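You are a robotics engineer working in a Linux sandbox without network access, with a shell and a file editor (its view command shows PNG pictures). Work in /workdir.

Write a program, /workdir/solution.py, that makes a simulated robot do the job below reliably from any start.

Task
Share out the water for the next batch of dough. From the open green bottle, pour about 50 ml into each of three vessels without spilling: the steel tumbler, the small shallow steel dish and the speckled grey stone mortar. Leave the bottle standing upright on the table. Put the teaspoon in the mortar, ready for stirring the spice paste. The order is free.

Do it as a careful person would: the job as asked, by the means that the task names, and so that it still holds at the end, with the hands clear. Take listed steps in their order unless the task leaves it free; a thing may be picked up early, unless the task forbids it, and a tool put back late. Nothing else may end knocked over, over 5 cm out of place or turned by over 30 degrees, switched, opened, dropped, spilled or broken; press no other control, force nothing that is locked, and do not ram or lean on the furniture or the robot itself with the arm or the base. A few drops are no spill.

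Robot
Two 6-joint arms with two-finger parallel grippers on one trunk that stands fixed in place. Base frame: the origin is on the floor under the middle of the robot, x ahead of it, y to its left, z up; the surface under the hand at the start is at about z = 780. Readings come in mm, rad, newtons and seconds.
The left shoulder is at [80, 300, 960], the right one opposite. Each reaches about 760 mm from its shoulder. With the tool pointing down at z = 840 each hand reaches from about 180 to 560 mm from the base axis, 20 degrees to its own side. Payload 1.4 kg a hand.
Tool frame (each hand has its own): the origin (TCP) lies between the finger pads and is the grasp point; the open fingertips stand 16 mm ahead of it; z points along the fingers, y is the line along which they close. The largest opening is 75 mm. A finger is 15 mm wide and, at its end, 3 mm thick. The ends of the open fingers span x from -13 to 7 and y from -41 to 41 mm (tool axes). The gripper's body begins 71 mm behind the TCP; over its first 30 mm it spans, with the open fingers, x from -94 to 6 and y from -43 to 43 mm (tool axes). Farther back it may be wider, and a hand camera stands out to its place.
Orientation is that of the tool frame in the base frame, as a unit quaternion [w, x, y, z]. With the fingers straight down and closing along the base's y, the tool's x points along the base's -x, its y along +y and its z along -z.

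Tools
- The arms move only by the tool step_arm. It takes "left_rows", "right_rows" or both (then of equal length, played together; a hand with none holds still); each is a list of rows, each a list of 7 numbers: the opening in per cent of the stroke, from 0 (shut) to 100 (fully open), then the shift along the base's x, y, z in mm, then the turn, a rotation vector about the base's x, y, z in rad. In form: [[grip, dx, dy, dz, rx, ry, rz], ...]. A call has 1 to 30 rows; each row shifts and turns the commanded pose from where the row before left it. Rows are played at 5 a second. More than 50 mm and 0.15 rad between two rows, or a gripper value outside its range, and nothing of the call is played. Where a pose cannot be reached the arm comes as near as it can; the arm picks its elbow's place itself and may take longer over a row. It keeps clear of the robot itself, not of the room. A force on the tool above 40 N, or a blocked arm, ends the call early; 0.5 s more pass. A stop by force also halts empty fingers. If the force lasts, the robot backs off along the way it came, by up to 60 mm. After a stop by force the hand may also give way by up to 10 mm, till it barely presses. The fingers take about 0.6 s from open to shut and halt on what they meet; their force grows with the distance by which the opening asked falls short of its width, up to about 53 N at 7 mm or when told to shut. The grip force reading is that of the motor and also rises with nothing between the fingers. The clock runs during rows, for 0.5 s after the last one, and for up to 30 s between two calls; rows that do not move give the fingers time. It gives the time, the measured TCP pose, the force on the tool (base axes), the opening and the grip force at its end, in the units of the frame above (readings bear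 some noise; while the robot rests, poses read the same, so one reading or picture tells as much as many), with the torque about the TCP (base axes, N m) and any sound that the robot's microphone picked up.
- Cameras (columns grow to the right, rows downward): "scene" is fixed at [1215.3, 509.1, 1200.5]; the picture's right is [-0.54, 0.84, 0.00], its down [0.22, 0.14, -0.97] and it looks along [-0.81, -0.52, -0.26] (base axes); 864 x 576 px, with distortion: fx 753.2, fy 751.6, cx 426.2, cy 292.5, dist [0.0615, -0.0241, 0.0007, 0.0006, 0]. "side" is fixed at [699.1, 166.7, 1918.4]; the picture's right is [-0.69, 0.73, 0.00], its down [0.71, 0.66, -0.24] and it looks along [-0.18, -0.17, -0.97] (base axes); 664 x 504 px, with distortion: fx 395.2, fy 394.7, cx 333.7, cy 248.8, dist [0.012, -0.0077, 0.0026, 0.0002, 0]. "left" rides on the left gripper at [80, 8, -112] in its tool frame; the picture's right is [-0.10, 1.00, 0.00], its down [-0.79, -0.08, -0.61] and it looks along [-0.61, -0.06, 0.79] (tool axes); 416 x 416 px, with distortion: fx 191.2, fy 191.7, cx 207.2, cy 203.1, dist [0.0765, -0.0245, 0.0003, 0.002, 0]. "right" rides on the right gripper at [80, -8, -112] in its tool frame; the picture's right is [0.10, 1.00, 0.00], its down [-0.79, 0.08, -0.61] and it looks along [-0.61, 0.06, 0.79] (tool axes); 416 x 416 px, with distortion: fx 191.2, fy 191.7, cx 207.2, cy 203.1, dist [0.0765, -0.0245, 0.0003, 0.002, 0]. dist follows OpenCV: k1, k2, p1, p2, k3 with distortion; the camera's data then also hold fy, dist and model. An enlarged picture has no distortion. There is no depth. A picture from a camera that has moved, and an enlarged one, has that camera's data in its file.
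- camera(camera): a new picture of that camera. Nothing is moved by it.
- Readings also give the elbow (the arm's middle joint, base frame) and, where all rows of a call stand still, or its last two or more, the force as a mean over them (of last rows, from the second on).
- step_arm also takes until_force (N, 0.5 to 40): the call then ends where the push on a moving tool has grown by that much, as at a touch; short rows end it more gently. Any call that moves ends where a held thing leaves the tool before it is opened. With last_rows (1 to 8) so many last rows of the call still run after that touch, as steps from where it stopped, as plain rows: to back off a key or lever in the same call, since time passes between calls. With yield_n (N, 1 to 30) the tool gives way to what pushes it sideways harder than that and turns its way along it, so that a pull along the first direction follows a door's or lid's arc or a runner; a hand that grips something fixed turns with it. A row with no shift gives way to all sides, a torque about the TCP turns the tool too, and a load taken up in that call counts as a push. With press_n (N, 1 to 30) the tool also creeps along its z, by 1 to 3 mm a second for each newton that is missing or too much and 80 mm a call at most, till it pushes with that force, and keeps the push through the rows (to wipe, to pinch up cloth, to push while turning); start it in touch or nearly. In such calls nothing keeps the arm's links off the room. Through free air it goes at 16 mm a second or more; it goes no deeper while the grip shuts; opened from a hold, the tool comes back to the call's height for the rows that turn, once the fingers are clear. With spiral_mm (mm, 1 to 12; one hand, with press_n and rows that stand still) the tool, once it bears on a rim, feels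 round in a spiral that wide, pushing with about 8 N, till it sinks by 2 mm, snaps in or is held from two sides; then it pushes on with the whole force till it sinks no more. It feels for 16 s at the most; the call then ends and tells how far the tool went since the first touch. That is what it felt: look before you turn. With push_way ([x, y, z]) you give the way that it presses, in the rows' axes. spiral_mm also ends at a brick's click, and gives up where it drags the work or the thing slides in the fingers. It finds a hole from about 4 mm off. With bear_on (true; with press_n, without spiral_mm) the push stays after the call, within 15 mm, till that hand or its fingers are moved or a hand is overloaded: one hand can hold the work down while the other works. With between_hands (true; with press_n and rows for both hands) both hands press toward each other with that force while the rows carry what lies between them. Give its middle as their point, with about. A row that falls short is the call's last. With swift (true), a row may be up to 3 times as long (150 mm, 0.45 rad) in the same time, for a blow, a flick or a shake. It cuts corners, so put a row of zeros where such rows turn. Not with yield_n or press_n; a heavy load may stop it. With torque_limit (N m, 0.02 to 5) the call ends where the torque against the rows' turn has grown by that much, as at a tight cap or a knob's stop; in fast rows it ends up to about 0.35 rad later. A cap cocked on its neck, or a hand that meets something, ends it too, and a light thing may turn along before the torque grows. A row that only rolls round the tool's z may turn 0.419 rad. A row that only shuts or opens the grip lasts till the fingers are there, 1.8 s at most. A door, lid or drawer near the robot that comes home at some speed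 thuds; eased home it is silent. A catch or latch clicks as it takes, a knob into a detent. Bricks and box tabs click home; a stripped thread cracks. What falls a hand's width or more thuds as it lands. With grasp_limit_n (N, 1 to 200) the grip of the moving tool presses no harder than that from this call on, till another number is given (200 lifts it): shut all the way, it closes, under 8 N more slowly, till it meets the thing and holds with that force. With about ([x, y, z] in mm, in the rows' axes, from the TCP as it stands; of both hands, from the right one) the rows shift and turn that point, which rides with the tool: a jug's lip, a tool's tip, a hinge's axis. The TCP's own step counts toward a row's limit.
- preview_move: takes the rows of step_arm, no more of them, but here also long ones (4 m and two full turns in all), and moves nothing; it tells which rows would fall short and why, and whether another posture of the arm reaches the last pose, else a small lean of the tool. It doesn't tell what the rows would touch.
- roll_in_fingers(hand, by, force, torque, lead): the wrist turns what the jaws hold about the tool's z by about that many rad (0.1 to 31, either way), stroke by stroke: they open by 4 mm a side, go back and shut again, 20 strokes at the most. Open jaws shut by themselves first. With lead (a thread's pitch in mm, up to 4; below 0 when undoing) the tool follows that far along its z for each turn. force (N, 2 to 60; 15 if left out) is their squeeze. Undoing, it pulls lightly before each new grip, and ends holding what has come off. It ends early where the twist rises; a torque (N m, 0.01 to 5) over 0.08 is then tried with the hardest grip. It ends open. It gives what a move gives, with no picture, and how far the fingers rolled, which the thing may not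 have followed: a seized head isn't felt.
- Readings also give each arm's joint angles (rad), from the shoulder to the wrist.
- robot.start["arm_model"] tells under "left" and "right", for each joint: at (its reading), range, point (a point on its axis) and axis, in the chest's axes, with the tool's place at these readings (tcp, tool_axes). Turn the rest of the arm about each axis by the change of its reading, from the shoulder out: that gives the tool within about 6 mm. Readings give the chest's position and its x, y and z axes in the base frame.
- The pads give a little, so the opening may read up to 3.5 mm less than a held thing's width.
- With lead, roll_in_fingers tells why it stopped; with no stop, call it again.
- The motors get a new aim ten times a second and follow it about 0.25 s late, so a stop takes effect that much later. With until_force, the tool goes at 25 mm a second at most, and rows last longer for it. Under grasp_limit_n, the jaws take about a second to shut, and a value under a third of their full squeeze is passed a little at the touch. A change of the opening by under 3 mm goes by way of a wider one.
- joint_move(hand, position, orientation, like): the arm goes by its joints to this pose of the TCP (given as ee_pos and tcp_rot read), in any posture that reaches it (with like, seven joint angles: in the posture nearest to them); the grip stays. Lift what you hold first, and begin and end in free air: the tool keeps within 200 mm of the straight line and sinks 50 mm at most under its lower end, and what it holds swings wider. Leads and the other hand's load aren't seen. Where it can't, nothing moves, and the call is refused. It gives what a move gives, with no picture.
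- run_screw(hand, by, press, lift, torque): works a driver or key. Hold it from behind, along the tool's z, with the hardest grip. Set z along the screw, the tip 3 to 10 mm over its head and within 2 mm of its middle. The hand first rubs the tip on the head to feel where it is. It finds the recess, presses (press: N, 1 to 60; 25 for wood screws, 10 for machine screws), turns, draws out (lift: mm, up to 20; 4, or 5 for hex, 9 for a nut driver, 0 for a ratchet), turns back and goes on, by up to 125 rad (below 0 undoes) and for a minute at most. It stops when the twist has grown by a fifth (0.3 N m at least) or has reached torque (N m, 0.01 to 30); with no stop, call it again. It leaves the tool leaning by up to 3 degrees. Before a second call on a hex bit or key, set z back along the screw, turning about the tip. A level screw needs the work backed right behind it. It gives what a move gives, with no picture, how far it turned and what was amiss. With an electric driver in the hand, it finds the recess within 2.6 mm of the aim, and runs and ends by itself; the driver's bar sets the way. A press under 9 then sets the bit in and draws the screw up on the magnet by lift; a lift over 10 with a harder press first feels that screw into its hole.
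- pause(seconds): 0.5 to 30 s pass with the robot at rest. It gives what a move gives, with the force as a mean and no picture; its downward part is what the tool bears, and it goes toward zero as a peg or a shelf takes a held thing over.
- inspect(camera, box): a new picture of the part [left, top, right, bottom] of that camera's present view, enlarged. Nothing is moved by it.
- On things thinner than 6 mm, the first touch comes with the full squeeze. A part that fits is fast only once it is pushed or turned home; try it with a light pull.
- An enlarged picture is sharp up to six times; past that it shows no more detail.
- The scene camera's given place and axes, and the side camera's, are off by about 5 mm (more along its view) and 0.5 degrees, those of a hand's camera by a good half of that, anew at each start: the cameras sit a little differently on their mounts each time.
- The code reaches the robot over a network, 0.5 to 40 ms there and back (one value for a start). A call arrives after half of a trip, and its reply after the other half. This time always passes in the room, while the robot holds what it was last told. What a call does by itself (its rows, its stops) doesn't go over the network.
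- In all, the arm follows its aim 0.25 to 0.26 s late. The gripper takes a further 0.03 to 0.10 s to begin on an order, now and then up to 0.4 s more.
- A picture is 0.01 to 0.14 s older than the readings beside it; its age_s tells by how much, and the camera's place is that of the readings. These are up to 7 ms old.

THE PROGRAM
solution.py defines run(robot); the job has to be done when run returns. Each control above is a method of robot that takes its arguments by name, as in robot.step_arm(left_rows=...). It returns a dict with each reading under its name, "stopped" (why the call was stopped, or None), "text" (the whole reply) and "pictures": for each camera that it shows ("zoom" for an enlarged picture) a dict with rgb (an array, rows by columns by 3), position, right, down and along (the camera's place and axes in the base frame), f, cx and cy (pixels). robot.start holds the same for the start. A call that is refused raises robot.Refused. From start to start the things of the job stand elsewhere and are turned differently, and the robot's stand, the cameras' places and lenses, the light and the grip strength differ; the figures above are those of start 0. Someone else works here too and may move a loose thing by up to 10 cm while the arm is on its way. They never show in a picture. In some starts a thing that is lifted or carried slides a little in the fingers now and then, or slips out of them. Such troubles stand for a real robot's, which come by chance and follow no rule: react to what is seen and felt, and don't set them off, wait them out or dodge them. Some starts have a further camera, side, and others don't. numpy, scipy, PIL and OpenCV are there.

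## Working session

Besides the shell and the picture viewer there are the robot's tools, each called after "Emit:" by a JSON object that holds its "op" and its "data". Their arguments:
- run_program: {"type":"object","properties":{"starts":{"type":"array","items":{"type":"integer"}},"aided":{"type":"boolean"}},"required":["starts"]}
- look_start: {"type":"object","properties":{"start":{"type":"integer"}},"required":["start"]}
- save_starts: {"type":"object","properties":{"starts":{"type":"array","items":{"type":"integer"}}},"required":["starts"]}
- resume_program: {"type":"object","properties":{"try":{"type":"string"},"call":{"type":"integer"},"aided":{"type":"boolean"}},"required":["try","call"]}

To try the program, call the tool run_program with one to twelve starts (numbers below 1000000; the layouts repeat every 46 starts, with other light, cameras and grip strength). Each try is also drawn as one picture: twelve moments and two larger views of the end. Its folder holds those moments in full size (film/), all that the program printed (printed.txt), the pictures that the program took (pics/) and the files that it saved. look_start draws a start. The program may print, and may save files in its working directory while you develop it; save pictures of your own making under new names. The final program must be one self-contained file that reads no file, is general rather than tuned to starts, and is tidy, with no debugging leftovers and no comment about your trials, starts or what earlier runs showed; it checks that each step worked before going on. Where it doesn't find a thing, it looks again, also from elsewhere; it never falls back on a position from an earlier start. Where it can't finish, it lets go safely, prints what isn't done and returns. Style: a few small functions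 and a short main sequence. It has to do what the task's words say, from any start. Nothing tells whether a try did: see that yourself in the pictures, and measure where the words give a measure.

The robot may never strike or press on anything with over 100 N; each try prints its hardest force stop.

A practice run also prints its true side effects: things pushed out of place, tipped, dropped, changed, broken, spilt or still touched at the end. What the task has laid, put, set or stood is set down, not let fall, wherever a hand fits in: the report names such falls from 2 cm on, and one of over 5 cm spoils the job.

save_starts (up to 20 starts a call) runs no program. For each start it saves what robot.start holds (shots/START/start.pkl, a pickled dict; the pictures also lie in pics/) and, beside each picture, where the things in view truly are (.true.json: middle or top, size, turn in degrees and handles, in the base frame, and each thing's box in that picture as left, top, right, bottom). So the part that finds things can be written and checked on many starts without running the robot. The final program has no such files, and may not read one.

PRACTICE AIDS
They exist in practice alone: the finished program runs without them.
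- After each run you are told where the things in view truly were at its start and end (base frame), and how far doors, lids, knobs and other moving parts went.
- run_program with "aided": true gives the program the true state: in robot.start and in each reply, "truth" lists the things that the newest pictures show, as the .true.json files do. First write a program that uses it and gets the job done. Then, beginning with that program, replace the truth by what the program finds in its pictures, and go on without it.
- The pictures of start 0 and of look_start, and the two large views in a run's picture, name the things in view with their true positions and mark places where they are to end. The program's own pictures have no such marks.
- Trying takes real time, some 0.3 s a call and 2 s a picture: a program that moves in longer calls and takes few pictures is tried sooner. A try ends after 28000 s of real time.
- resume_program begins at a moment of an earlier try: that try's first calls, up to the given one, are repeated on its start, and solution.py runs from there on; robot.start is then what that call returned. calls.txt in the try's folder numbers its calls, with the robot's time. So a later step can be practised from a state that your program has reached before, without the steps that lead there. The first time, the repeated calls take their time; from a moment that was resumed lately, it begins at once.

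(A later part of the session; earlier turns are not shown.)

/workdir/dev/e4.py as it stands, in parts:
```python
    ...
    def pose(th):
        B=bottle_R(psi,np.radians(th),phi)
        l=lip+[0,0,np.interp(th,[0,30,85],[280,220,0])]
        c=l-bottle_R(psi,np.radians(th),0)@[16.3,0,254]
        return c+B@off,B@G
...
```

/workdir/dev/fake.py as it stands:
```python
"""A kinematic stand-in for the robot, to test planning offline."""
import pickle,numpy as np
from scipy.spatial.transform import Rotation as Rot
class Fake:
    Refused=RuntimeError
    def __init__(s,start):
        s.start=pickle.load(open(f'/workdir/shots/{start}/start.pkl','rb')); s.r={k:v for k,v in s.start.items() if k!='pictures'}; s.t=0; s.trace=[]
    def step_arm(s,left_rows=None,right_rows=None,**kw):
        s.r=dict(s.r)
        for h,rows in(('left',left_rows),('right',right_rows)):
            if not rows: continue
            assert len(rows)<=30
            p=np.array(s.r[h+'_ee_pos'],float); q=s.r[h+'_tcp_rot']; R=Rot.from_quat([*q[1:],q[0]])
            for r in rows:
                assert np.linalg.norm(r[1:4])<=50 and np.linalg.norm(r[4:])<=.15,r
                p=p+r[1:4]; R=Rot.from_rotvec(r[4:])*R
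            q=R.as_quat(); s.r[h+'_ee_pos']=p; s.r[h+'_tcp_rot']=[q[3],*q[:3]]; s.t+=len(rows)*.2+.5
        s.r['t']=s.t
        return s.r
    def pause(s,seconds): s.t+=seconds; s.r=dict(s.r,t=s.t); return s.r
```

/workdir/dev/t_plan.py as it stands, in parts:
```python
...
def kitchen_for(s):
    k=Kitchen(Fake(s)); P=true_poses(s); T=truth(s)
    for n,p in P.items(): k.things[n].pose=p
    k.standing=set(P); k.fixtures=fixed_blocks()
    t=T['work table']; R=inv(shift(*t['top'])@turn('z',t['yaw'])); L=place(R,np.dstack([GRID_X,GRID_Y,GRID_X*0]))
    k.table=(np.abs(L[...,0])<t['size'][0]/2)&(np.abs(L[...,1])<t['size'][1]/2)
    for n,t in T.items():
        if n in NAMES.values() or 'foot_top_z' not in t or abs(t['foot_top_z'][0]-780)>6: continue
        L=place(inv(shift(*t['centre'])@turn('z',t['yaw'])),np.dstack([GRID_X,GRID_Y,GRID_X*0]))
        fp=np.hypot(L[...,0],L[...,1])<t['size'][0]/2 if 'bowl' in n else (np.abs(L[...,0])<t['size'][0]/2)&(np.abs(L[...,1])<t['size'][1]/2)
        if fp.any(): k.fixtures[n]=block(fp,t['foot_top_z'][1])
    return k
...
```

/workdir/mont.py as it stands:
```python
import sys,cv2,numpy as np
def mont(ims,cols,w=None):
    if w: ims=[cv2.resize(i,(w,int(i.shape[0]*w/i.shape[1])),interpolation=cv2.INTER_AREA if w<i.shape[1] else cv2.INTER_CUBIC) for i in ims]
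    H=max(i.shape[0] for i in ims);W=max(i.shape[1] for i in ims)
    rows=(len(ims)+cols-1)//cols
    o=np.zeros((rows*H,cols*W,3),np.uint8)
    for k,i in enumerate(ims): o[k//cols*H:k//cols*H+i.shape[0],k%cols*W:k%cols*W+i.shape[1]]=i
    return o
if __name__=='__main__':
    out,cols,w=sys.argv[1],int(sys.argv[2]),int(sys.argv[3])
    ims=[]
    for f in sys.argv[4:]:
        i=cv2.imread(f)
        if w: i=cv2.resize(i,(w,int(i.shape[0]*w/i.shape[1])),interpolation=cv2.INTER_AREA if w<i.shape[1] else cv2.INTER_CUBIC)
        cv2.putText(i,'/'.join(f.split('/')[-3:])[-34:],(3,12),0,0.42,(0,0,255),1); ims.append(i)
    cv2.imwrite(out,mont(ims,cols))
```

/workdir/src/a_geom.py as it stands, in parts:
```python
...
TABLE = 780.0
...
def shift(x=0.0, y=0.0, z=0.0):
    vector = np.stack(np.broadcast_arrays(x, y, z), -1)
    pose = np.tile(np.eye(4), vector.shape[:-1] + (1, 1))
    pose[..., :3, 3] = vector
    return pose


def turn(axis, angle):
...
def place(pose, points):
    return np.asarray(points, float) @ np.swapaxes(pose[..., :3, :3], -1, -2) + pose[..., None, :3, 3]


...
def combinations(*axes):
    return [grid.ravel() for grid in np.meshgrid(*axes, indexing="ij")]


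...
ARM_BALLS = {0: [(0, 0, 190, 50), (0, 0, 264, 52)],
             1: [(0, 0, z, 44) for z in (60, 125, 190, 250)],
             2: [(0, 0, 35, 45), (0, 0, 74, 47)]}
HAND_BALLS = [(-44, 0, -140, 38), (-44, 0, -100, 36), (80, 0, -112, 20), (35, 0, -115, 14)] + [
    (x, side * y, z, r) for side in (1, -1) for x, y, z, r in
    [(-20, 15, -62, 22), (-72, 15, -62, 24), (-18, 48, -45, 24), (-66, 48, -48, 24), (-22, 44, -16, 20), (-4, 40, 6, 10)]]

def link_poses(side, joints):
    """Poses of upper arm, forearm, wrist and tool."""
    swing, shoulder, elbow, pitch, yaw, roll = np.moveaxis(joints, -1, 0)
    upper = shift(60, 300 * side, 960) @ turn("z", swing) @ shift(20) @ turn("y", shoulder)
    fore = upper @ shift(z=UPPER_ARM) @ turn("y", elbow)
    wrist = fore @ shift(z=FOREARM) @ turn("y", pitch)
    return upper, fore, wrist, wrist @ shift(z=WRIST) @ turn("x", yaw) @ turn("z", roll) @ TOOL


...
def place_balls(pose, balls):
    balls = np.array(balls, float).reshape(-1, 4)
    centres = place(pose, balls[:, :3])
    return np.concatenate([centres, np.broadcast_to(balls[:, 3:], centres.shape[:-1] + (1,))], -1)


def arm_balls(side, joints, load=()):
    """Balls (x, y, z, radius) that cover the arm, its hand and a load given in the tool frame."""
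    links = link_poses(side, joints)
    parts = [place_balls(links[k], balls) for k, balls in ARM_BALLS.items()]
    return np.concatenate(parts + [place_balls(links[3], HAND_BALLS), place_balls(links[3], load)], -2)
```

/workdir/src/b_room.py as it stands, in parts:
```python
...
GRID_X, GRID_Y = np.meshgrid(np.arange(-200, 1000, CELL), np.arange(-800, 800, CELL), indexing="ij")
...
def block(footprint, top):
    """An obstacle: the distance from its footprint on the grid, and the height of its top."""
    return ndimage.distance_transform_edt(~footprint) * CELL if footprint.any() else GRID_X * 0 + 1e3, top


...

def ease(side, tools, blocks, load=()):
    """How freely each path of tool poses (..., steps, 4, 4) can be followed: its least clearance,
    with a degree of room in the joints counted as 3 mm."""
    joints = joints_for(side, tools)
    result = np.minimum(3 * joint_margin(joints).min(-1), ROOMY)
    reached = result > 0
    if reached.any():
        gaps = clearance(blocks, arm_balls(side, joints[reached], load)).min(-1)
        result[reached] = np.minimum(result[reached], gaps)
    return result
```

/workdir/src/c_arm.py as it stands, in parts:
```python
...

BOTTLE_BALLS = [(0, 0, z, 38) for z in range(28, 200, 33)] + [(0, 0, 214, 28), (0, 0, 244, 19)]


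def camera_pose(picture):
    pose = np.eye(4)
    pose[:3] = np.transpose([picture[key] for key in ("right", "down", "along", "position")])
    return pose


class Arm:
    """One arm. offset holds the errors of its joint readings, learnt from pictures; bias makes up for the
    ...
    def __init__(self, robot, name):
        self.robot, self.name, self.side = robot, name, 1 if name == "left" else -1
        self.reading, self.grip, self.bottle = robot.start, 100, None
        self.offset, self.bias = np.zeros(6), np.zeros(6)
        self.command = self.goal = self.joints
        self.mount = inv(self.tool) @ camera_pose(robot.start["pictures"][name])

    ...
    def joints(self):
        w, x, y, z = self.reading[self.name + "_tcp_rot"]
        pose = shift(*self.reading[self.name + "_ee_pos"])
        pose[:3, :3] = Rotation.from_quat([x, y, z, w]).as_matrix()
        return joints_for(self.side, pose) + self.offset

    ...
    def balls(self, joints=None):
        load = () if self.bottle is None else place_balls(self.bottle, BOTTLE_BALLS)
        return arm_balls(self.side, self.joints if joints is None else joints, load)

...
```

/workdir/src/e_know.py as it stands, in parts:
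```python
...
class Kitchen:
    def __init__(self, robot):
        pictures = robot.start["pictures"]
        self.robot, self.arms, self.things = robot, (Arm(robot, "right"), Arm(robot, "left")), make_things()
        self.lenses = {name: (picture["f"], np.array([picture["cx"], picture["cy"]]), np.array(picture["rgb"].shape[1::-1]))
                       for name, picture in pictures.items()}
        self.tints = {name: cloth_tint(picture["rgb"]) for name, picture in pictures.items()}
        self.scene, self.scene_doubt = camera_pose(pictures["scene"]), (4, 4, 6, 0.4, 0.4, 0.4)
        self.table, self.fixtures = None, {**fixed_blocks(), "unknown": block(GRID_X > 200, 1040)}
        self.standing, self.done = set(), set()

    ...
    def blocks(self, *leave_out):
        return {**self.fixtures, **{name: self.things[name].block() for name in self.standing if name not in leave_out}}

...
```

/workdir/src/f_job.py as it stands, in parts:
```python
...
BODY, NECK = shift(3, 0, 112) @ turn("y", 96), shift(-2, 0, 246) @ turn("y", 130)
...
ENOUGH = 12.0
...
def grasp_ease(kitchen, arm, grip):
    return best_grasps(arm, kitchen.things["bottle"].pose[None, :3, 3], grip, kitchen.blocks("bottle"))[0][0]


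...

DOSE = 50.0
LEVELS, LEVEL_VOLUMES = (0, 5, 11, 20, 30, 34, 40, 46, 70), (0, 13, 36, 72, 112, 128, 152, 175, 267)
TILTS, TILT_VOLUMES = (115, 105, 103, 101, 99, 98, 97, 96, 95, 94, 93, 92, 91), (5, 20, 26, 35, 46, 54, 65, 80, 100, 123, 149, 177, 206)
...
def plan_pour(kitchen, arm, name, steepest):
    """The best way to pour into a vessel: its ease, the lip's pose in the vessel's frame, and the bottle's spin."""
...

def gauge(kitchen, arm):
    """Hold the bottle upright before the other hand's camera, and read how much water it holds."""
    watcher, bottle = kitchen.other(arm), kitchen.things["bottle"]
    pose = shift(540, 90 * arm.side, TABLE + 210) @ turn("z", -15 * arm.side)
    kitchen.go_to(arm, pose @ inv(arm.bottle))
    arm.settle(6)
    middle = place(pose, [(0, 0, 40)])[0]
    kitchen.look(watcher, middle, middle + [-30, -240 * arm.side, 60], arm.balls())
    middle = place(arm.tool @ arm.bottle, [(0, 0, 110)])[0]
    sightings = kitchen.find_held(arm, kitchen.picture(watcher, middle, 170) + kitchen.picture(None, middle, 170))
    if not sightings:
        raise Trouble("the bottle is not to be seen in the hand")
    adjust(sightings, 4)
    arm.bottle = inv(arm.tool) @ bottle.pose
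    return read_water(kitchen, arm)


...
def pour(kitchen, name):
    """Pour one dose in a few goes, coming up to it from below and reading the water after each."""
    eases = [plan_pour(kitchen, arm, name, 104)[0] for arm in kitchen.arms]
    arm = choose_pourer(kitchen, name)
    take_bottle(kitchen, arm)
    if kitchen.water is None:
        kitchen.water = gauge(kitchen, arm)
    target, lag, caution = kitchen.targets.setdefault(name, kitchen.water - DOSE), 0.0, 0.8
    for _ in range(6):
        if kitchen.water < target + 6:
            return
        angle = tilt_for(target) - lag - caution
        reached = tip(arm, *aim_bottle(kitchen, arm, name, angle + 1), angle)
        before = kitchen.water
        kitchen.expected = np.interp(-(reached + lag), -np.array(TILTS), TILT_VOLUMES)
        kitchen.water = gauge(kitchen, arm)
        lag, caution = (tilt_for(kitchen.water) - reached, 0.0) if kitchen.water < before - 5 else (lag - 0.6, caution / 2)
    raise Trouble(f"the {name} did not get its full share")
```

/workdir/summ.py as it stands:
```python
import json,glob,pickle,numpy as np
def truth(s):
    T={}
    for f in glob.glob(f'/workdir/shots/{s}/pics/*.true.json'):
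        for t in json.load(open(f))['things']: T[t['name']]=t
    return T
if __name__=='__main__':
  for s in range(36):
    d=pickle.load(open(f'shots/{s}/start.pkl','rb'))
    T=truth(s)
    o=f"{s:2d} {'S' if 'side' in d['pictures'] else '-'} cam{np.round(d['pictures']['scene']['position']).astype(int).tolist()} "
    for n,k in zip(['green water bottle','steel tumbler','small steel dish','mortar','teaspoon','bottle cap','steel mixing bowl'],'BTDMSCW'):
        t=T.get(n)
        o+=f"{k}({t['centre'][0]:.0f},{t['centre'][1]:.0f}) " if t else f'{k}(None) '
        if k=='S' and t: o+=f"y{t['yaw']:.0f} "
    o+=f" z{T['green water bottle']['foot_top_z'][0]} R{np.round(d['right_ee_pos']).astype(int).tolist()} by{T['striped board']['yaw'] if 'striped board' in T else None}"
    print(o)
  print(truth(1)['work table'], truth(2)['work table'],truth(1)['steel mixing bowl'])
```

```bash
cd /workdir/dev && sed -i "s/t=T\['work table'\];/t=T.get('work table',dict(top=[780,300,780],size=[1760,1070],yaw=-90));/" t_plan.py && python3 t_plan.py; python3 -c "
from lib import *
for s in (0,1,7,18,2,17): print(s,truth(s).get('work table'))
print([ (n,t.get('centre'),t.get('size')) for n,t in truth(1).items()])"
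```

```text
 0 | r body   4 neck  40 m  26 h48 y-100 s60 t  23 h34 y-60 s75 d  26 h48 y-40 s75 | l body  24 neck -52 m -87 t  22 h34 y50 s-90 d  26 h48 y50 s-75  1.3
 1 | r body  -3 neck  40 m  26 h48 y90 s-60 t  22 h34 y100 s-75 d  27 h48 y-50 s75 | l body  24 neck -43 m  26 h48 y-140 s60 t  22 h34 y-120 s90 d  28 h48 y-120 s75  1.3
 2 | r body  24 neck -193 m  28 h65 y-90 s75 t  22 h34 y110 s-90 d  26 h48 y-50 s75 | l body -50 neck -324 m -386 t  22 h34 y50 s-90 d  23 h48 y40 s-75  1.2
 3 | r body  24 neck  40 m  26 h48 y60 s-60 t  22 h34 y-70 s90 d  26 h48 y-50 s75 | l body  24 neck -101 m -86 t  22 h34 y60 s-90 d  27 h48 y50 s-60  1.3
 4 | r body  -4 neck  40 m  26 h48 y60 s-60 t  23 h34 y-80 s90 d  28 h48 y140 s-75 | l body  24 neck -44 m -139 t -81 d  28 h48 y60 s-60  1.2
 5 | r body  24 neck  40 m  26 h48 y-110 s60 t  22 h34 y-70 s90 d  26 h48 y-50 s75 | l body  24 neck -207 m -124 t  22 h34 y50 s-90 d  29 h48 y-110 s60  1.3
 6 | r body  24 neck  40 m  26 h48 y70 s-60 t  23 h34 y-80 s90 d  28 h48 y130 s-75 | l body  24 neck -149 m -37 t  22 h34 y-100 s90 d  28 h48 y-110 s75  1.3
 7 | r body -10 neck  40 m  26 h48 y-80 s60 t  22 h34 y-70 s90 d  26 h48 y-50 s75 | l body  16 neck  40 m  26 h48 y20 s-60 t  22 h34 y10 s-90 d  28 h48 y-120 s75  1.3
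 8 | r body  24 neck  40 m  26 h48 y-90 s60 t  22 h34 y100 s-75 d  28 h48 y-40 s75 | l body  24 neck -183 m  21 h65 y0 s-75 t  -6 d  25 h48 y-110 s75  1.1
 9 | r body  14 neck  40 m  26 h48 y60 s-60 t  23 h34 y100 s-90 d  23 h48 y120 s-75 | l body  20 neck -29 m -107 t  22 h34 y40 s-90 d  28 h48 y-120 s75  0.8
10 | r body  24 neck  40 m  26 h48 y90 s-60 t  22 h34 y-70 s90 d  27 h48 y-50 s75 | l body  24 neck -29 m  26 h48 y30 s-60 t  23 h34 y-110 s60 d  26 h48 y60 s-75  1.1
11 | r body  24 neck  40 m  26 h48 y60 s-60 t  22 h34 y100 s-90 d  27 h48 y-50 s75 | l body  24 neck  40 m -75 t  22 h34 y-130 s90 d  26 h48 y60 s-75  0.9
12 | r body  24 neck  40 m  26 h48 y-100 s60 t  22 h34 y120 s-75 d  25 h48 y-40 s75 | l body  24 neck -149 m -45 t  22 h34 y40 s-75 d  24 h48 y-110 s75  0.5
13 | r body  10 neck  40 m  26 h48 y70 s-60 t  22 h34 y110 s-75 d  26 h48 y-50 s75 | l body  24 neck  -3 m -156 t  22 h34 y50 s-90 d  25 h48 y-110 s75  0.5
14 | r body  24 neck  40 m  22 h48 y-100 s60 t  21 h34 y100 s-75 d  27 h48 y140 s-75 | l body  24 neck -72 m -133 t  22 h34 y-130 s90 d  28 h48 y60 s-60  0.5
15 | r body  24 neck  40 m  26 h48 y-100 s60 t  23 h34 y-80 s90 d  23 h48 y120 s-75 | l body  24 neck -142 m -57 t -48 d  25 h48 y-120 s75  0.5
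16 | r body  24 neck  40 m  26 h48 y70 s-60 t  23 h34 y-80 s75 d  27 h48 y-50 s75 | l body  24 neck -162 m -74 t  22 h34 y40 s-90 d  25 h48 y-130 s75  0.5
17 | r body  24 neck -126 m  26 h48 y-60 s60 t -179 d  25 h48 y140 s-75 | l body  -3 neck  40 m  26 h48 y-120 s60 t  23 h34 y100 s-90 d  28 h48 y90 s-60  0.5
18 | r body  -3 neck  40 m  26 h48 y-70 s60 t  22 h34 y130 s-90 d  23 h48 y-50 s60 | l body  24 neck  40 m  26 h48 y-140 s60 t  22 h34 y-110 s75 d  28 h48 y50 s-75  0.5
19 | r body  24 neck  40 m  26 h48 y-100 s60 t  23 h34 y-60 s90 d  25 h48 y-50 s75 | l body  24 neck   9 m -102 t  23 h34 y60 s-90 d  29 h48 y-110 s60  0.5
20 | r body  24 neck  40 m  26 h48 y50 s-60 t  22 h34 y-70 s90 d  26 h48 y-50 s75 | l body  24 neck -73 m -229 t  23 h34 y-120 s90 d  28 h48 y-120 s75  0.6
21 | r body  24 neck  40 m  26 h48 y50 s-60 t  22 h34 y-80 s90 d  26 h48 y-60 s75 | l body  24 neck  40 m -96 t  22 h34 y50 s-90 d  27 h48 y50 s-75  0.6
22 | r body  24 neck  40 m  26 h48 y-100 s60 t  22 h34 y100 s-90 d  26 h48 y130 s-75 | l body  24 neck -135 m -109 t  22 h34 y-130 s90 d  28 h48 y50 s-75  0.6
23 | r body   4 neck  40 m  26 h48 y80 s-60 t  22 h34 y-80 s90 d  26 h48 y140 s-75 | l body  24 neck  40 m  23 h48 y-120 s60 t -37 d  28 h48 y-110 s60  0.5
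24 | r body -29 neck  40 m  26 h48 y80 s-60 t  22 h34 y-70 s75 d  28 h48 y-40 s75 | l body  24 neck -34 m -57 t  22 h34 y40 s-90 d  28 h48 y-120 s75  0.5
25 | r body  24 neck  40 m  26 h48 y-80 s60 t  22 h34 y100 s-75 d  28 h48 y-50 s60 | l body  14 neck -128 m  28 h65 y30 s-75 t -38 d  28 h48 y-130 s75  0.5
26 | r body  23 neck  40 m  26 h48 y50 s-60 t  22 h34 y-70 s90 d  26 h48 y-50 s75 | l body  19 neck -64 m -223 t  22 h34 y50 s-90 d  29 h48 y-120 s60  0.5
27 | r body  21 neck  40 m  26 h48 y-110 s60 t  23 h34 y100 s-90 d  25 h48 y-40 s75 | l body  24 neck -152 m -122 t  22 h34 y50 s-90 d  28 h48 y-110 s75  0.8
28 | r body -53 neck  40 m  26 h48 y-110 s60 t  22 h34 y110 s-75 d  27 h48 y-50 s75 | l body  24 neck -24 m -100 t  22 h34 y40 s-90 d  28 h48 y50 s-60  0.6
29 | r body  20 neck  40 m  26 h48 y-100 s60 t  22 h34 y100 s-90 d  25 h48 y140 s-75 | l body  24 neck -115 m -119 t -65 d  29 h48 y60 s-60  0.5
30 | r body  24 neck  40 m  26 h48 y70 s-60 t  22 h34 y-70 s90 d  28 h48 y-40 s75 | l body  24 neck -113 m -60 t  22 h34 y50 s-90 d  25 h48 y-120 s75  0.5
31 | r body  21 neck  40 m  26 h48 y-100 s60 t  22 h34 y-50 s75 d  22 h48 y-40 s75 | l body  17 neck  40 m -97 t  22 h34 y-130 s90 d  28 h48 y-120 s75  0.5
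32 | r body  20 neck  40 m  26 h48 y80 s-60 t  22 h34 y-70 s75 d  28 h48 y140 s-75 | l body  14 neck  40 m  29 h65 y20 s-75 t  22 h34 y-130 s90 d  28 h48 y-110 s45  0.5
33 | r body  20 neck  40 m  26 h48 y60 s-60 t  22 h34 y110 s-75 d  27 h48 y-50 s75 | l body  24 neck -85 m -77 t  22 h34 y-130 s90 d  27 h48 y60 s-75  0.5
34 | r body  24 neck  40 m  26 h48 y-100 s60 t  22 h34 y-70 s90 d  26 h48 y140 s-75 | l body  24 neck -93 m -95 t  22 h34 y50 s-90 d  28 h48 y-110 s60  0.5
35 | r body  24 neck  40 m  26 h48 y60 s-60 t  23 h34 y-60 s90 d  27 h48 y130 s-75 | l body  24 neck -174 m -230 t  23 h34 y60 s-90 d  28 h48 y-120 s60  0.5
0 None
1 {'name': 'work table', 'top': [805.0, 350.0, 780.0], 'size': [1760.0, 1070.0], 'yaw': -90.0}
7 {'name': 'work table', 'top': [755.0, 350.0, 780.0], 'size': [1760.0, 1070.0], 'yaw': -90.0}
18 {'name': 'work table', 'top': [755.0, 500.0, 780.0], 'size': [1760.0, 1070.0], 'yaw': -90.0}
2 {'name': 'work table', 'top': [534.0, 463.0, 780.0], 'size': [1760.0, 1070.0], 'yaw': -45.0}
17 {'name': 'work table', 'top': [322.0, 817.0, 780.0], 'size': [1760.0, 1070.0], 'yaw': -45.0}
[('green water bottle', [308.0, -183.0, 907.0], [73.0, 71.0, 254.0]), ('steel tumbler', [623.0, -182.0, 828.0], [73.0, 71.0, 95.0]), ('small steel dish', [476.0, -1.0, 795.0], [101.0, 101.0, 31.0]), ('mortar', [465.0, -240.0, 825.0], [130.0, 127.0, 90.0]), ('work table', None, [1760.0, 1070.0]), ('teaspoon', [299.0, -289.0, 787.0], [140.0, 29.0, 14.0]), ('bottle cap', [330.0, -40.0, 789.0], [41.0, 41.0, 19.0]), ('striped board', [672.0, 359.0, 788.0], [306.0, 210.0, 16.0]), ('hanging ring', [622.0, 513.0, 785.0], None), ('dough strand', [710.0, 355.0, 798.0], None), ('kitchen scale tare button', [654.0, -455.0, 799.0], None), ('dough scrap', [726.0, 84.0, 794.0], None), ('dough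 lump', [780.0, 138.0, 812.0], None), ('steel mixing bowl', [785.0, 98.0, 821.0], [271.0, 271.0, 82.0])]
```

```bash
cd /workdir && python3 - <<'E'
p='src/c_arm.py'; s=open(p).read()
s=s.replace("self.reading, self.grip, self.bottle = robot.start, 100, None","self.reading, self.grip, self.bottle, self.spoon = robot.start, 100, None, None")
s=s.replace('''        load = () if self.bottle is None else place_balls(self.bottle, BOTTLE_BALLS)
''','''        load = [ball for pose, balls in ((self.bottle, BOTTLE_BALLS), (self.spoon, SPOON_BALLS))
                if pose is not None for ball in place_balls(pose, balls)]
''')
s=s.replace("(0, 0, 244, 19)]\n","(0, 0, 244, 19)]\nSPOON_BALLS = [(5, 0, 7, 20), (-40, 0, 7, 12)]\n")
open(p,'w').write(s)
p='src/f_job.py'; s=open(p).read()
s=s.replace('''    eases = [plan_pour(kitchen, arm, name, 104)[0] for arm in kitchen.arms]
    arm = choose_pourer(kitchen, name)
''','''    arm = max(kitchen.arms, key=lambda arm: fitness_to_pour(kitchen, arm, name))
''')
s=s.replace('''def gauge(kitchen, arm):''','''def fitness_to_pour(kitchen, arm, name):
    """Ranks the arms: able to fill this vessel, holding the bottle already, able to fill the rest, to grasp."""
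    able = {other: min(plan_pour(kitchen, arm, other, 104)[0], ENOUGH) for other in VESSELS if other in kitchen.standing - kitchen.done}
    return able[name], arm.bottle is not None, min(able.values()), "bottle" in kitchen.standing and grasp_ease(kitchen, arm, BODY)


def gauge(kitchen, arm):''')
s=s.replace("DOSE = 50.0\n",'DOSE, VESSELS = 50.0, ("mortar", "tumbler", "dish")\n')
open(p,'w').write(s)
p='src/e_know.py'; s=open(p).read()
s=s.replace("self.standing, self.done = set(), set()","self.standing, self.done, self.water, self.targets = set(), set(), None, {}")
open(p,'w').write(s)
E
cat > src/g_spoon.py <<'E'


# ---------------------------------------------------------------- the teaspoon

def spoon_grips():
    """Tool poses in the spoon's frame: the fingertips on the table at either side of the handle."""
    facing, lean = combinations((0, 180), (-30, -15, 0, 15, 28))
    return shift(-88) @ turn("z", facing) @ turn("y", 180 + lean) @ shift(-3, 0, -15.5), 0.12 * np.abs(lean - 10)


def spoon_rests():
    """Poses in the mortar's frame from which the spoon settles with its bowl on the floor and its handle on the rim."""
    heading, slope, roll = combinations(np.arange(0, 360, 15), (48, 56, 66, 78), (-60, -30, 0, 30, 60))
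    poses = turn("z", heading) @ shift(10, 0, 25) @ turn("y", slope) @ turn("x", roll) @ shift(-23, 0, -9)
    return poses, 0.25 * (slope - 48) + 0.08 * np.abs(roll)


def way_down(tools):
    return np.stack([shift(z=100) @ tools, shift(z=16) @ tools], -3)


def way_to_rest(tools):
    return np.stack([shift(z=100) @ tools, tools, shift(z=25) @ tools @ shift(z=-40)], -3)


def plan_spoon(kitchen, arm, spoon):
    """For the spoon lying at a pose: the ease of the best way into the mortar, its grip, and the spoon's rest."""
    (grips, awkward), (rests, steep), blocks = spoon_grips(), spoon_rests(), kitchen.blocks("spoon")
    picks = ease(arm.side, way_down(spoon @ grips), blocks) + 6
    puts = ease(arm.side, way_to_rest((kitchen.things["mortar"].pose @ rests)[None] @ grips[:, None]), blocks)
    eases = np.minimum(picks[:, None], puts)
    grip, rest = np.unravel_index((np.minimum(eases, 16) - 0.5 * (awkward[:, None] + steep)).argmax(), eases.shape)
    return eases[grip, rest], grips[grip], rests[rest]
E
cat > dev/t_spoon.py <<'E'
from t_plan import *
for s in range(36):
    k=kitchen_for(s); k.standing.remove('bottle'); o=f'{s:2d} '; t0=time.time(); P=k.things['spoon'].pose
    for a in k.arms:
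        e,g,r=plan_spoon(k,a,P); o+=f'| {a.name[0]} {e:4.0f} gx{g[0,0]:.0f} lean {np.degrees(np.arcsin(g[2,0])):.0f} slope {-np.degrees(np.arcsin(r[2,0])):.0f} roll {np.degrees(np.arctan2(r[2,1],r[2,2])):.0f} '
    o+=str([int(max(plan_spoon(k,a,P@shift(-47)@turn('z',y)@shift(47))[0] for a in k.arms)) for y in range(45,360,45)])
    print(o,f'{time.time()-t0:.1f}')
E
cd dev; python3 t_spoon.py
```

```text
 0 | r   19 gx1 lean 15 slope 48 roll 0 | l -201 gx-1 lean 28 slope 48 roll 0 [-1, 0, 5, 19, 5, 5, 19] 0.6
 1 | r   -1 gx1 lean -30 slope 56 roll 30 | l -164 gx1 lean 28 slope 48 roll -30 [18, 14, 5, 5, 18, 18, 0] 0.6
 2 | r  -76 gx-1 lean 28 slope 48 roll 60 | l -882 gx-1 lean -0 slope 48 roll 0 [-174, -50, -50, -56, -159, -75, -106] 0.4
 3 | r    6 gx1 lean 28 slope 48 roll 0 | l -156 gx-1 lean 15 slope 48 roll -60 [19, 19, 19, 5, 5, 18, 5] 0.6
 4 | r   19 gx1 lean 15 slope 48 roll 0 | l -211 gx1 lean -0 slope 66 roll -60 [8, 5, 19, 0, 3, -4, 19] 0.6
 5 | r    6 gx-1 lean -15 slope 48 roll 0 | l -138 gx1 lean -15 slope 78 roll 60 [19, 19, 19, 19, 16, 16, 13] 0.6
 6 | r   19 gx1 lean 15 slope 48 roll 0 | l -128 gx-1 lean -30 slope 78 roll 60 [5, 5, 19, -2, 2, -5, 19] 0.6
 7 | r   -0 gx-1 lean -15 slope 48 roll 0 | l  -75 gx-1 lean -30 slope 48 roll -60 [-1, 5, -1, 16, 19, 16, 18] 0.6
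 8 | r   19 gx1 lean 15 slope 48 roll 0 | l   -2 gx1 lean -30 slope 56 roll -60 [19, 19, 19, 10, 5, 5, 19] 0.6
 9 | r   -0 gx-1 lean 15 slope 48 roll -30 | l -166 gx-1 lean 15 slope 48 roll -60 [10, 17, 17, 17, 19, 19, 10] 0.6
10 | r   19 gx1 lean 15 slope 48 roll 0 | l -190 gx-1 lean 28 slope 48 roll 0 [19, 19, 5, -1, 5, 10, 19] 0.6
11 | r   18 gx1 lean 15 slope 48 roll 0 | l -106 gx1 lean -30 slope 78 roll 0 [19, 19, 19, 19, 14, 5, 11] 0.6
12 | r    6 gx-1 lean -15 slope 48 roll 0 | l -134 gx-1 lean 28 slope 48 roll -30 [16, 8, 3, 16, 16, 4, 0] 0.6
13 | r    6 gx-1 lean -15 slope 48 roll 0 | l -172 gx1 lean -15 slope 78 roll -60 [17, 17, 17, 17, 17, 22, 5] 0.6
14 | r   18 gx1 lean 15 slope 48 roll 0 | l -220 gx-1 lean 28 slope 66 roll 0 [18, 18, 18, 5, 5, 18, 18] 0.6
15 | r   18 gx1 lean 15 slope 48 roll 0 | l -140 gx-1 lean 28 slope 56 roll 30 [18, 18, 17, 5, 14, 13, 8] 0.6
16 | r   19 gx1 lean 15 slope 48 roll 0 | l -153 gx-1 lean -30 slope 78 roll 60 [19, 5, 5, 8, 19, 19, 19] 0.5
17 | r   21 gx1 lean -0 slope 56 roll 0 | l   16 gx1 lean -15 slope 66 roll -30 [16, 20, 19, 21, 17, 20, 20] 0.6
18 | r    6 gx-1 lean -15 slope 48 roll 0 | l  -29 gx1 lean 28 slope 48 roll -60 [5, 19, 19, 12, 3, 19, 5] 0.7
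19 | r   18 gx1 lean 15 slope 48 roll 0 | l -116 gx1 lean -15 slope 78 roll 60 [5, 5, 5, 19, 19, 19, 19] 0.6
20 | r   16 gx1 lean -15 slope 66 roll -30 | l -357 gx-1 lean 28 slope 48 roll 0 [19, 19, 17, 17, 5, 5, -8] 0.6
21 | r   18 gx1 lean -0 slope 48 roll 0 | l -187 gx-1 lean 28 slope 56 roll 0 [18, 19, 19, 19, 5, 5, -1] 0.6
22 | r   19 gx1 lean 15 slope 48 roll 0 | l -155 gx1 lean -0 slope 78 roll -60 [19, 5, 5, 19, 19, 19, 19] 0.6
23 | r   19 gx1 lean 15 slope 48 roll 0 | l  -76 gx-1 lean 28 slope 48 roll -60 [0, 1, -1, 19, 14, 5, 5] 0.6
24 | r   20 gx-1 lean -30 slope 56 roll 0 | l -251 gx-1 lean 28 slope 48 roll 0 [19, 10, 13, 16, 19, 8, 5] 0.6
25 | r   20 gx1 lean -0 slope 48 roll 0 | l    7 gx1 lean -0 slope 66 roll -60 [10, 5, 5, 18, 19, 19, 20] 0.6
26 | r   19 gx1 lean 15 slope 48 roll 0 | l -237 gx1 lean -15 slope 78 roll 60 [18, 5, 5, 19, 19, 19, 19] 0.6
27 | r   19 gx1 lean 15 slope 48 roll 0 | l -151 gx-1 lean -0 slope 66 roll 60 [5, 5, 19, 19, 19, 19, 19] 0.6
28 | r    6 gx-1 lean -15 slope 48 roll 0 | l -179 gx-1 lean -30 slope 78 roll -60 [5, 13, 6, -1, 19, 19, 18] 0.6
29 | r   19 gx1 lean -0 slope 48 roll 0 | l -202 gx-1 lean -30 slope 78 roll -60 [5, 5, 14, 19, 16, 15, 19] 0.7
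30 | r   18 gx1 lean 15 slope 48 roll 0 | l -139 gx-1 lean -30 slope 78 roll 60 [5, 5, 16, 17, 0, -1, 17] 0.9
31 | r   19 gx1 lean 15 slope 48 roll 0 | l -134 gx-1 lean -15 slope 78 roll 60 [19, 5, 16, 19, 20, 19, 20] 0.8
32 | r   19 gx1 lean 15 slope 48 roll 0 | l  -58 gx1 lean 15 slope 48 roll -60 [19, 5, 5, 19, -1, -2, -5] 0.8
33 | r    6 gx-1 lean -15 slope 48 roll 0 | l -144 gx1 lean -0 slope 66 roll -60 [14, 12, 11, 19, 19, 19, 18] 0.8
34 | r   10 gx1 lean -0 slope 48 roll 0 | l -306 gx-1 lean 28 slope 48 roll 0 [20, 19, 19, 10, 5, 0, 12] 0.9
35 | r   19 gx1 lean 15 slope 48 roll 0 | l -246 gx1 lean -15 slope 78 roll 60 [19, 19, 16, 19, 17, 5, 17] 0.8
```

```bash
cd /workdir/dev && cat > t_hand.py <<'E'
from lib import *
ims=[]
for s,n in((6,'right'),(3,'right'),(27,'left'),(12,'left'),(20,'right'),(4,'left')):
    f=Fake(s); a=Arm(f,n); p=f.start['pictures']['scene']; C=camera_pose(p)
    def proj(P):
        l=place(inv(C),P); u=l[...,:2]/l[...,2:]; r2=(u**2).sum(-1,keepdims=True); return np.array([p['cx'],p['cy']])+p['f']*u*(1+p['dist'][0]*r2+p['dist'][1]*r2**2),p['f']/l[...,2]
    c,sc=proj(place(a.tool,[(-20,0,-70)])); k=2/sc[0]; o=c[0]-260/k
    im=cv2.warpAffine(np.clip(p['rgb'][...,::-1]*1.8,0,255).astype(np.uint8),np.array([[k,0,-o[0]*k],[0,k,-o[1]*k]]),(520,520),flags=cv2.INTER_CUBIC)
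    B=place_balls(a.tool,HAND_BALLS); px,sc=proj(B[:,:3])
    for q,r in zip(px,sc*B[:,3]): cv2.circle(im,tuple(np.rint((q-o)*k).astype(int).tolist()),int(r*k),(0,0,255),1)
    ims.append(im)
cv2.imwrite('/workdir/v/a.png',mont(ims,3))
E
python3 t_hand.py
```

```text
(no output)
```

View /workdir/v/a.png

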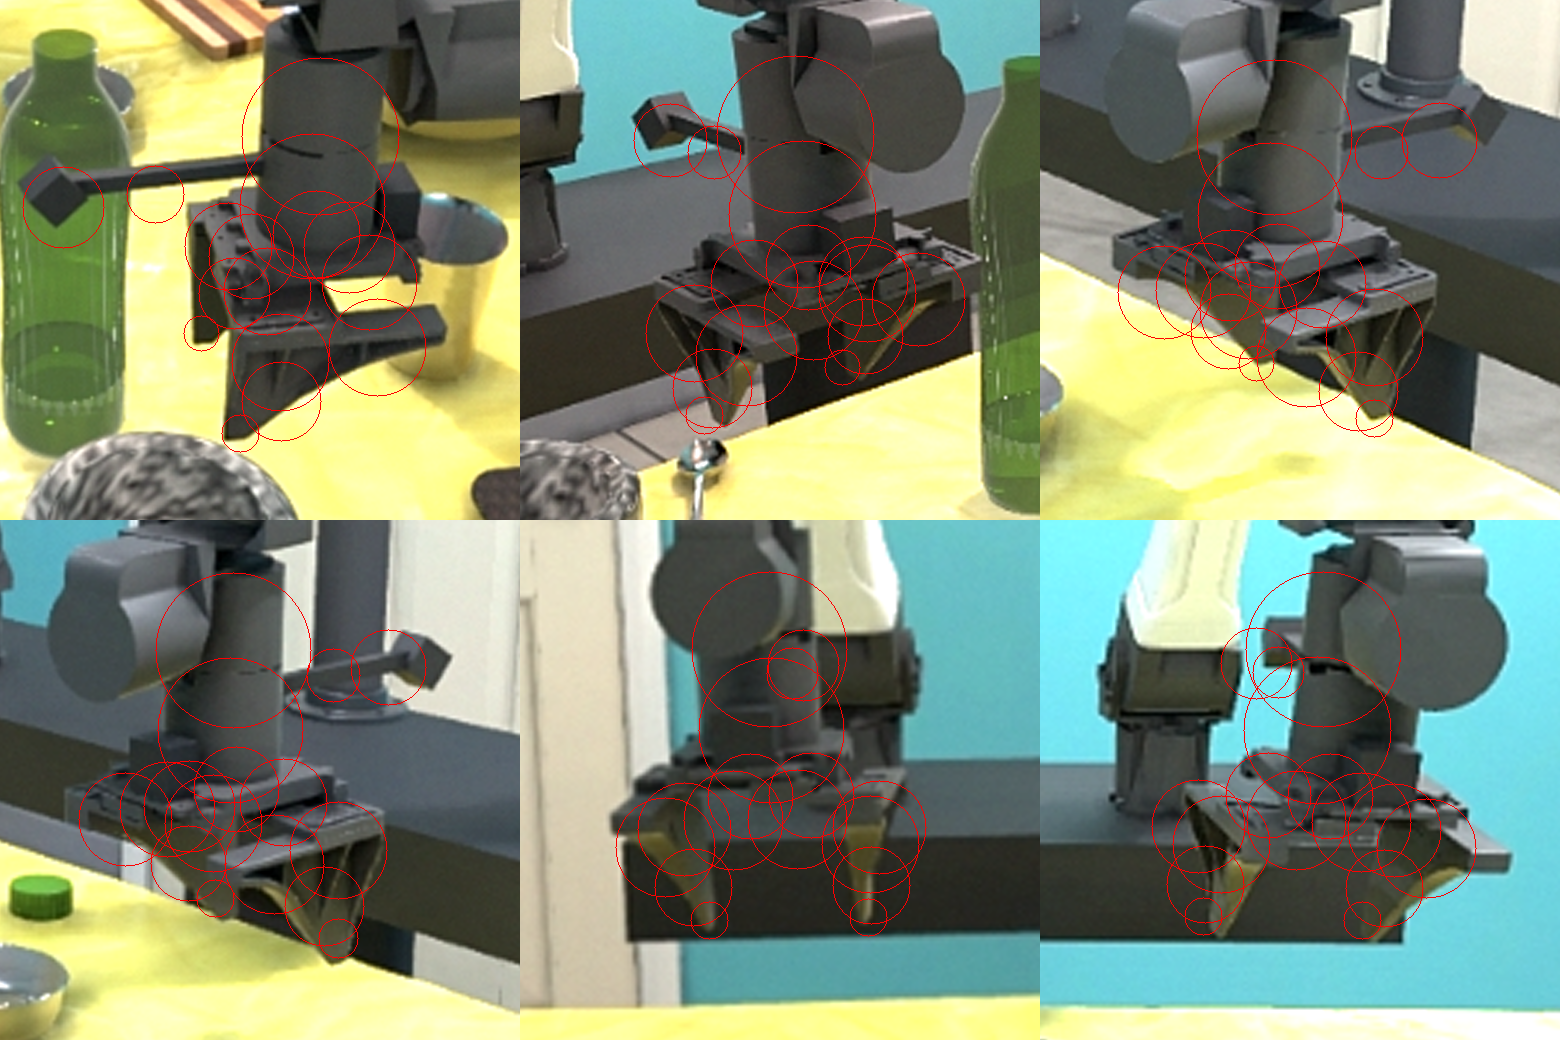

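```bash
cd /workdir && python3 - <<'E'
p='src/a_geom.py'; s=open(p).read()
s=s.replace("2: [(0, 0, 35, 45), (0, 0, 74, 47)]}","2: [(0, 0, 35, 45), (0, 0, 74, 45), (-66, 0, 72, 42)]}")
a=s.index("HAND_BALLS = "); b=s.index("\n\n\ndef link_poses")
s=s[:a]+'''HAND_BALLS = [(-44, 0, -140, 38), (-44, 0, -100, 36), (88, 0, -122, 19), (45, 0, -122, 12)] + [
    (x, y, -64, 24) for x in (-18, -72) for y in (-20, 20)]
FINGER_BALLS = np.array([(-12, 16, -48, 22), (-50, 10, -46, 18), (-83, 8, -48, 14), (-16, 6, -14, 19), (-1, 2, 7, 9)])'''+s[b:]
s=s.replace('''def arm_balls(side, joints, load=()):
    """Balls (x, y, z, radius) that cover the arm, its hand and a load given in the tool frame."""
    links = link_poses(side, joints)
    parts = [place_balls(links[k], balls) for k, balls in ARM_BALLS.items()]
    return np.concatenate(parts + [place_balls(links[3], HAND_BALLS), place_balls(links[3], load)], -2)''','''def arm_balls(side, joints, load=(), opening=75.0):
    """Balls (x, y, z, radius) that cover the arm, its hand and a load given in the tool frame."""
    links, finger = link_poses(side, joints), FINGER_BALLS + [0, opening / 2, 0, 0]
    parts = [place_balls(links[k], balls) for k, balls in ARM_BALLS.items()]
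    return np.concatenate(parts + [place_balls(links[3], [*HAND_BALLS, *finger, *finger * [1, -1, 1, 1], *load])], -2)''')
open(p,'w').write(s)
p='src/b_room.py'; s=open(p).read()
s=s.replace("def ease(side, tools, blocks, load=()):","def ease(side, tools, blocks, load=(), opening=75.0):").replace("arm_balls(side, joints[reached], load)","arm_balls(side, joints[reached], load, opening)")
open(p,'w').write(s)
E
cat > src/g_spoon.py <<'E'


# ---------------------------------------------------------------- the teaspoon

PINCH = 30.0


def spoon_grips():
    """Tool poses in the spoon's frame, with the fingertips on the table beside the handle, and how awkward each is."""
    along, facing, lean = combinations((-90, -55), (0, 180), (-40, -28, -15, 0, 14, 26))
    return shift(along) @ turn("z", facing) @ turn("y", 180 + lean) @ shift(-3, 0, -15.5), 0.06 * np.abs(lean - 10)


def pick_eases(arm, poses, blocks):
    """The ease of each grip on a spoon lying at each pose. The fingertips are meant to touch the table."""
    tools = poses[..., None, :, :] @ spoon_grips()[0]
    return ease(arm.side, np.stack([shift(z=90) @ tools, tools], -3), {**blocks, "table": block(GRID_X > -1e3, TABLE - 22)}, opening=PINCH)


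def way_to_rest(tools):
    return np.stack([shift(z=90) @ tools, tools, shift(z=25) @ tools @ shift(z=-35)], -3)


def best_rests(kitchen, arm):
    """For each grip: the ease of the best way into the mortar, its merit, and the spoon's pose in the mortar's frame."""
    heading, slope, roll = combinations(np.arange(0, 360, 10), (44, 52, 62, 75), (-60, -40, -20, 0, 20, 40, 60))
    rests = turn("z", heading) @ shift(np.interp(slope, (44, 62), (18, 0)), 0, 28) @ turn("y", slope) @ turn("x", roll) @ shift(-23, 0, -9)
    tools = kitchen.things["mortar"].pose @ rests @ spoon_grips()[0][:, None]
    eases = ease(arm.side, way_to_rest(tools), kitchen.blocks("spoon"), opening=PINCH)
    merits = np.minimum(eases, 14) - 0.12 * np.abs(slope - 50) - 0.05 * np.abs(roll)
    best = merits.argmax(1)
    return eases[range(len(best)), best], merits.max(1), rests[best]
E
cat > dev/t_spoon.py <<'E'
from t_plan import *
G,W=spoon_grips()
for s in range(36):
    k=kitchen_for(s); k.standing.remove('bottle'); o=f'{s:2d} '; t0=time.time(); P=k.things['spoon'].pose; B=k.blocks('spoon')
    a=k.arms[0]; E,M,R=best_rests(k,a); pe=pick_eases(a,P,B); i=(np.minimum(np.minimum(pe,14),M)-W).argmax(); g,r=G[i],R[i]
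    o+=f'| bestput {E.max():3.0f} bestpick {pe.max():3.0f} | pick {pe[i]:3.0f} put {E[i]:3.0f} x{g[0,3]:.0f} gx{g[0,0]:.0f} lean {np.degrees(np.arcsin(g[2,0])):.0f} slope {-np.degrees(np.arcsin(r[2,0])):.0f} roll {np.degrees(np.arctan2(r[2,1],r[2,2])):.0f} '
    o+=str(np.minimum(pick_eases(a,P@shift(-47)@turn('z',np.arange(45,360,45))@shift(47),B),E).max(1).astype(int))+str(pick_eases(a,P@shift(-47)@turn('z',np.arange(45,360,45))@shift(47),B).max(1).astype(int))
    print(o,f'{time.time()-t0:.1f}')
    if s==2: print(E,pe)
E
cd dev; python3 t_spoon.py
```

```text
 0 | bestput  24 bestpick  22 | pick  20 put  21 x-97 gx1 lean 14 slope 52 roll 0 [ 6  1 11 21  8  8 21][21 10 22 22 22 21 22] 0.8
 1 | bestput  24 bestpick  18 | pick   8 put   7 x-85 gx1 lean -28 slope 44 roll 0 [21 13  8  8 21 21  6][22 22 21 22 22 22 20] 0.3
 2 | bestput  15 bestpick -47 | pick -66 put  -1 x-47 gx1 lean -40 slope 52 roll -20 [-171  -45  -40  -55 -162  -38    0][-171   22   22    1 -162  -38    6] 0.1
[-59.97 -40.41 -11.98 -18.28 -36.18 -66.82  -0.14   2.48  15.18  14.36 -45.97 -63.97 -60.65 -35.52  -7.75 -14.66 -40.91 -67.11  -0.57  -3.67  -2.99   7.78 -40.38 -69.17] [-381.74 -318.11 -250.29 -176.91 -115.6   -69.75  -90.38 -143.29 -204.63 -278.84 -349.05 -407.87 -334.22 -274.9  -212.16 -144.76  -88.83  -47.22  -65.73 -114.06 -170.18 -238.34 -303.18 -357.86]
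 3 | bestput  24 bestpick  21 | pick   1 put   7 x-85 gx1 lean -28 slope 44 roll 0 [21 21 21  8  8 21  4][22 22 22 22 22 22 22] 0.4
 4 | bestput  25 bestpick  22 | pick  20 put  19 x-97 gx1 lean 14 slope 52 roll 0 [ 9  9 21 13  1 10 21][22 22 22 22 22 22 22] 0.3
 5 | bestput  24 bestpick  22 | pick  20 put   9 x-91 gx-1 lean -15 slope 44 roll 0 [18 21 21 21 12 12 12][22 22 22 22 22 22 22] 0.3
 6 | bestput  21 bestpick  22 | pick  20 put  20 x-97 gx1 lean 14 slope 52 roll 0 [ 9  9 21  6  0 -3 19][21 19 22 22  5  4 22] 0.3
 7 | bestput  24 bestpick  18 | pick  10 put  13 x-89 gx1 lean -15 slope 52 roll 0 [ 0  0  0 21 21 13 21][21 21 21 22 21 21 22] 0.3
 8 | bestput  24 bestpick  22 | pick  22 put  23 x-93 gx1 lean -0 slope 52 roll 0 [21 21 21 10  8  8 21][22 22 22 22 21 22 22] 0.3
 9 | bestput  24 bestpick  22 | pick   2 put   2 x-54 gx1 lean -15 slope 62 roll 0 [21 21 21 21 14 21  8][22 22 22 22 22 22 22] 0.4
10 | bestput  24 bestpick  22 | pick  20 put  24 x-97 gx1 lean 14 slope 52 roll 0 [20 21  8  0  8 21 21][22 22 22 21 21 22 22] 0.4
11 | bestput  23 bestpick  22 | pick  20 put  19 x-97 gx1 lean 14 slope 52 roll 0 [21 21 21 21 21  8  8][22 22 22 22 22 22 22] 0.4
12 | bestput  24 bestpick  22 | pick  18 put   9 x-91 gx-1 lean -15 slope 52 roll 0 [21 10 11 21 21  8  0][22 21 19 22 22 21 21] 0.4
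13 | bestput  24 bestpick  22 | pick  20 put   9 x-91 gx-1 lean -15 slope 52 roll 0 [21 21 21 21 21 21  8][22 22 22 22 22 22 21] 0.4
14 | bestput  24 bestpick  22 | pick  20 put  24 x-97 gx1 lean 14 slope 52 roll 0 [16 20 20  8  8 14 20][22 22 22 22 21 22 22] 0.5
15 | bestput  24 bestpick  22 | pick  20 put  24 x-97 gx1 lean 14 slope 52 roll 0 [21 21 16  8 16 11 10][22 22 22 22 22 22 22] 0.5
16 | bestput  23 bestpick  22 | pick  20 put  18 x-97 gx1 lean 14 slope 52 roll 0 [21  9  0 10 21 19 21][22 21 21 22 22 22 22] 0.3
17 | bestput  21 bestpick  22 | pick  21 put  20 x-93 gx1 lean -0 slope 52 roll -20 [13 13 13 20 16 17 17][22 22 22 22 22 22 22] 0.3
18 | bestput  24 bestpick  22 | pick  18 put   9 x-91 gx-1 lean -15 slope 52 roll 0 [ 8 21 21 10 14 21  8][21 22 22 19 22 22 22] 0.3
19 | bestput  23 bestpick  22 | pick  18 put  23 x-93 gx1 lean -0 slope 52 roll 0 [ 8  8  8 20 21 21 21][22 21 21 22 22 22 22] 0.3
20 | bestput  24 bestpick  22 | pick  22 put  13 x-89 gx1 lean -15 slope 52 roll 0 [15 21 21 21  8  4  2][22 22 22 22 22 22 22] 0.3
21 | bestput  24 bestpick  22 | pick  21 put  24 x-93 gx1 lean -0 slope 52 roll 0 [21 21 21 17 10  4  5][22 22 22 22 22 22 22] 0.4
22 | bestput  25 bestpick  22 | pick  20 put  24 x-97 gx1 lean 14 slope 52 roll 0 [21  8  8 19 21 14 21][22 21 21 22 22 22 22] 0.3
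23 | bestput  25 bestpick  22 | pick  20 put  14 x-97 gx1 lean 14 slope 52 roll 0 [10 -4  0 21 21  8  8][22  1  5 22 22 18 19] 0.3
24 | bestput  24 bestpick  22 | pick  19 put  24 x-97 gx1 lean 14 slope 52 roll 0 [21 21 12 21 21  8  8][22 22 22 22 22 22 21] 0.3
25 | bestput  24 bestpick  22 | pick  18 put  23 x-93 gx1 lean -0 slope 52 roll 0 [21  8  8  8 21 21 21][22 21 21 22 22 22 22] 0.3
26 | bestput  24 bestpick  22 | pick  21 put  18 x-93 gx1 lean -0 slope 52 roll 0 [20  8  8 21 20 20 20][22 22 22 22 22 22 22] 0.2
27 | bestput  24 bestpick  22 | pick  20 put  24 x-97 gx1 lean 14 slope 52 roll 0 [ 9  9 21 21 21 21 21][22 21 22 22 22 22 22] 0.4
28 | bestput  25 bestpick  22 | pick  19 put   9 x-91 gx-1 lean -15 slope 52 roll 0 [ 8 16  2 13 21 21 21][22 22 22 22 22 22 22] 0.3
29 | bestput  24 bestpick  22 | pick  20 put  24 x-97 gx1 lean 14 slope 52 roll 0 [ 8  8 21 21 12 13 21][21 21 22 22 21 21 22] 0.3
30 | bestput  24 bestpick  22 | pick  20 put  24 x-97 gx1 lean 14 slope 52 roll 0 [ 8  8 21 21  1  4 21][22 22 22 22 22 15 22] 0.3
31 | bestput  25 bestpick  22 | pick  20 put  24 x-97 gx1 lean 14 slope 52 roll 0 [15  8 18 21 17 21 13][22 22 22 22 22 22 22] 0.3
32 | bestput  24 bestpick  22 | pick  20 put  24 x-97 gx1 lean 14 slope 52 roll 0 [21  9  9 21  0  0  2][22 20 22 22 22 10 14] 0.3
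33 | bestput  23 bestpick  22 | pick  20 put   9 x-91 gx-1 lean -15 slope 52 roll 0 [16 11 13 21 21 21 20][22 22 22 22 22 22 22] 0.3
34 | bestput  25 bestpick  22 | pick  22 put  13 x-89 gx1 lean -15 slope 52 roll 0 [21 21 21 18  4  5 13][21 22 22 22 21 22 22] 0.3
35 | bestput  24 bestpick  22 | pick  20 put  24 x-97 gx1 lean 14 slope 52 roll 0 [21 21 13 13 14  8  8][22 22 22 22 22 22 22] 0.3
```

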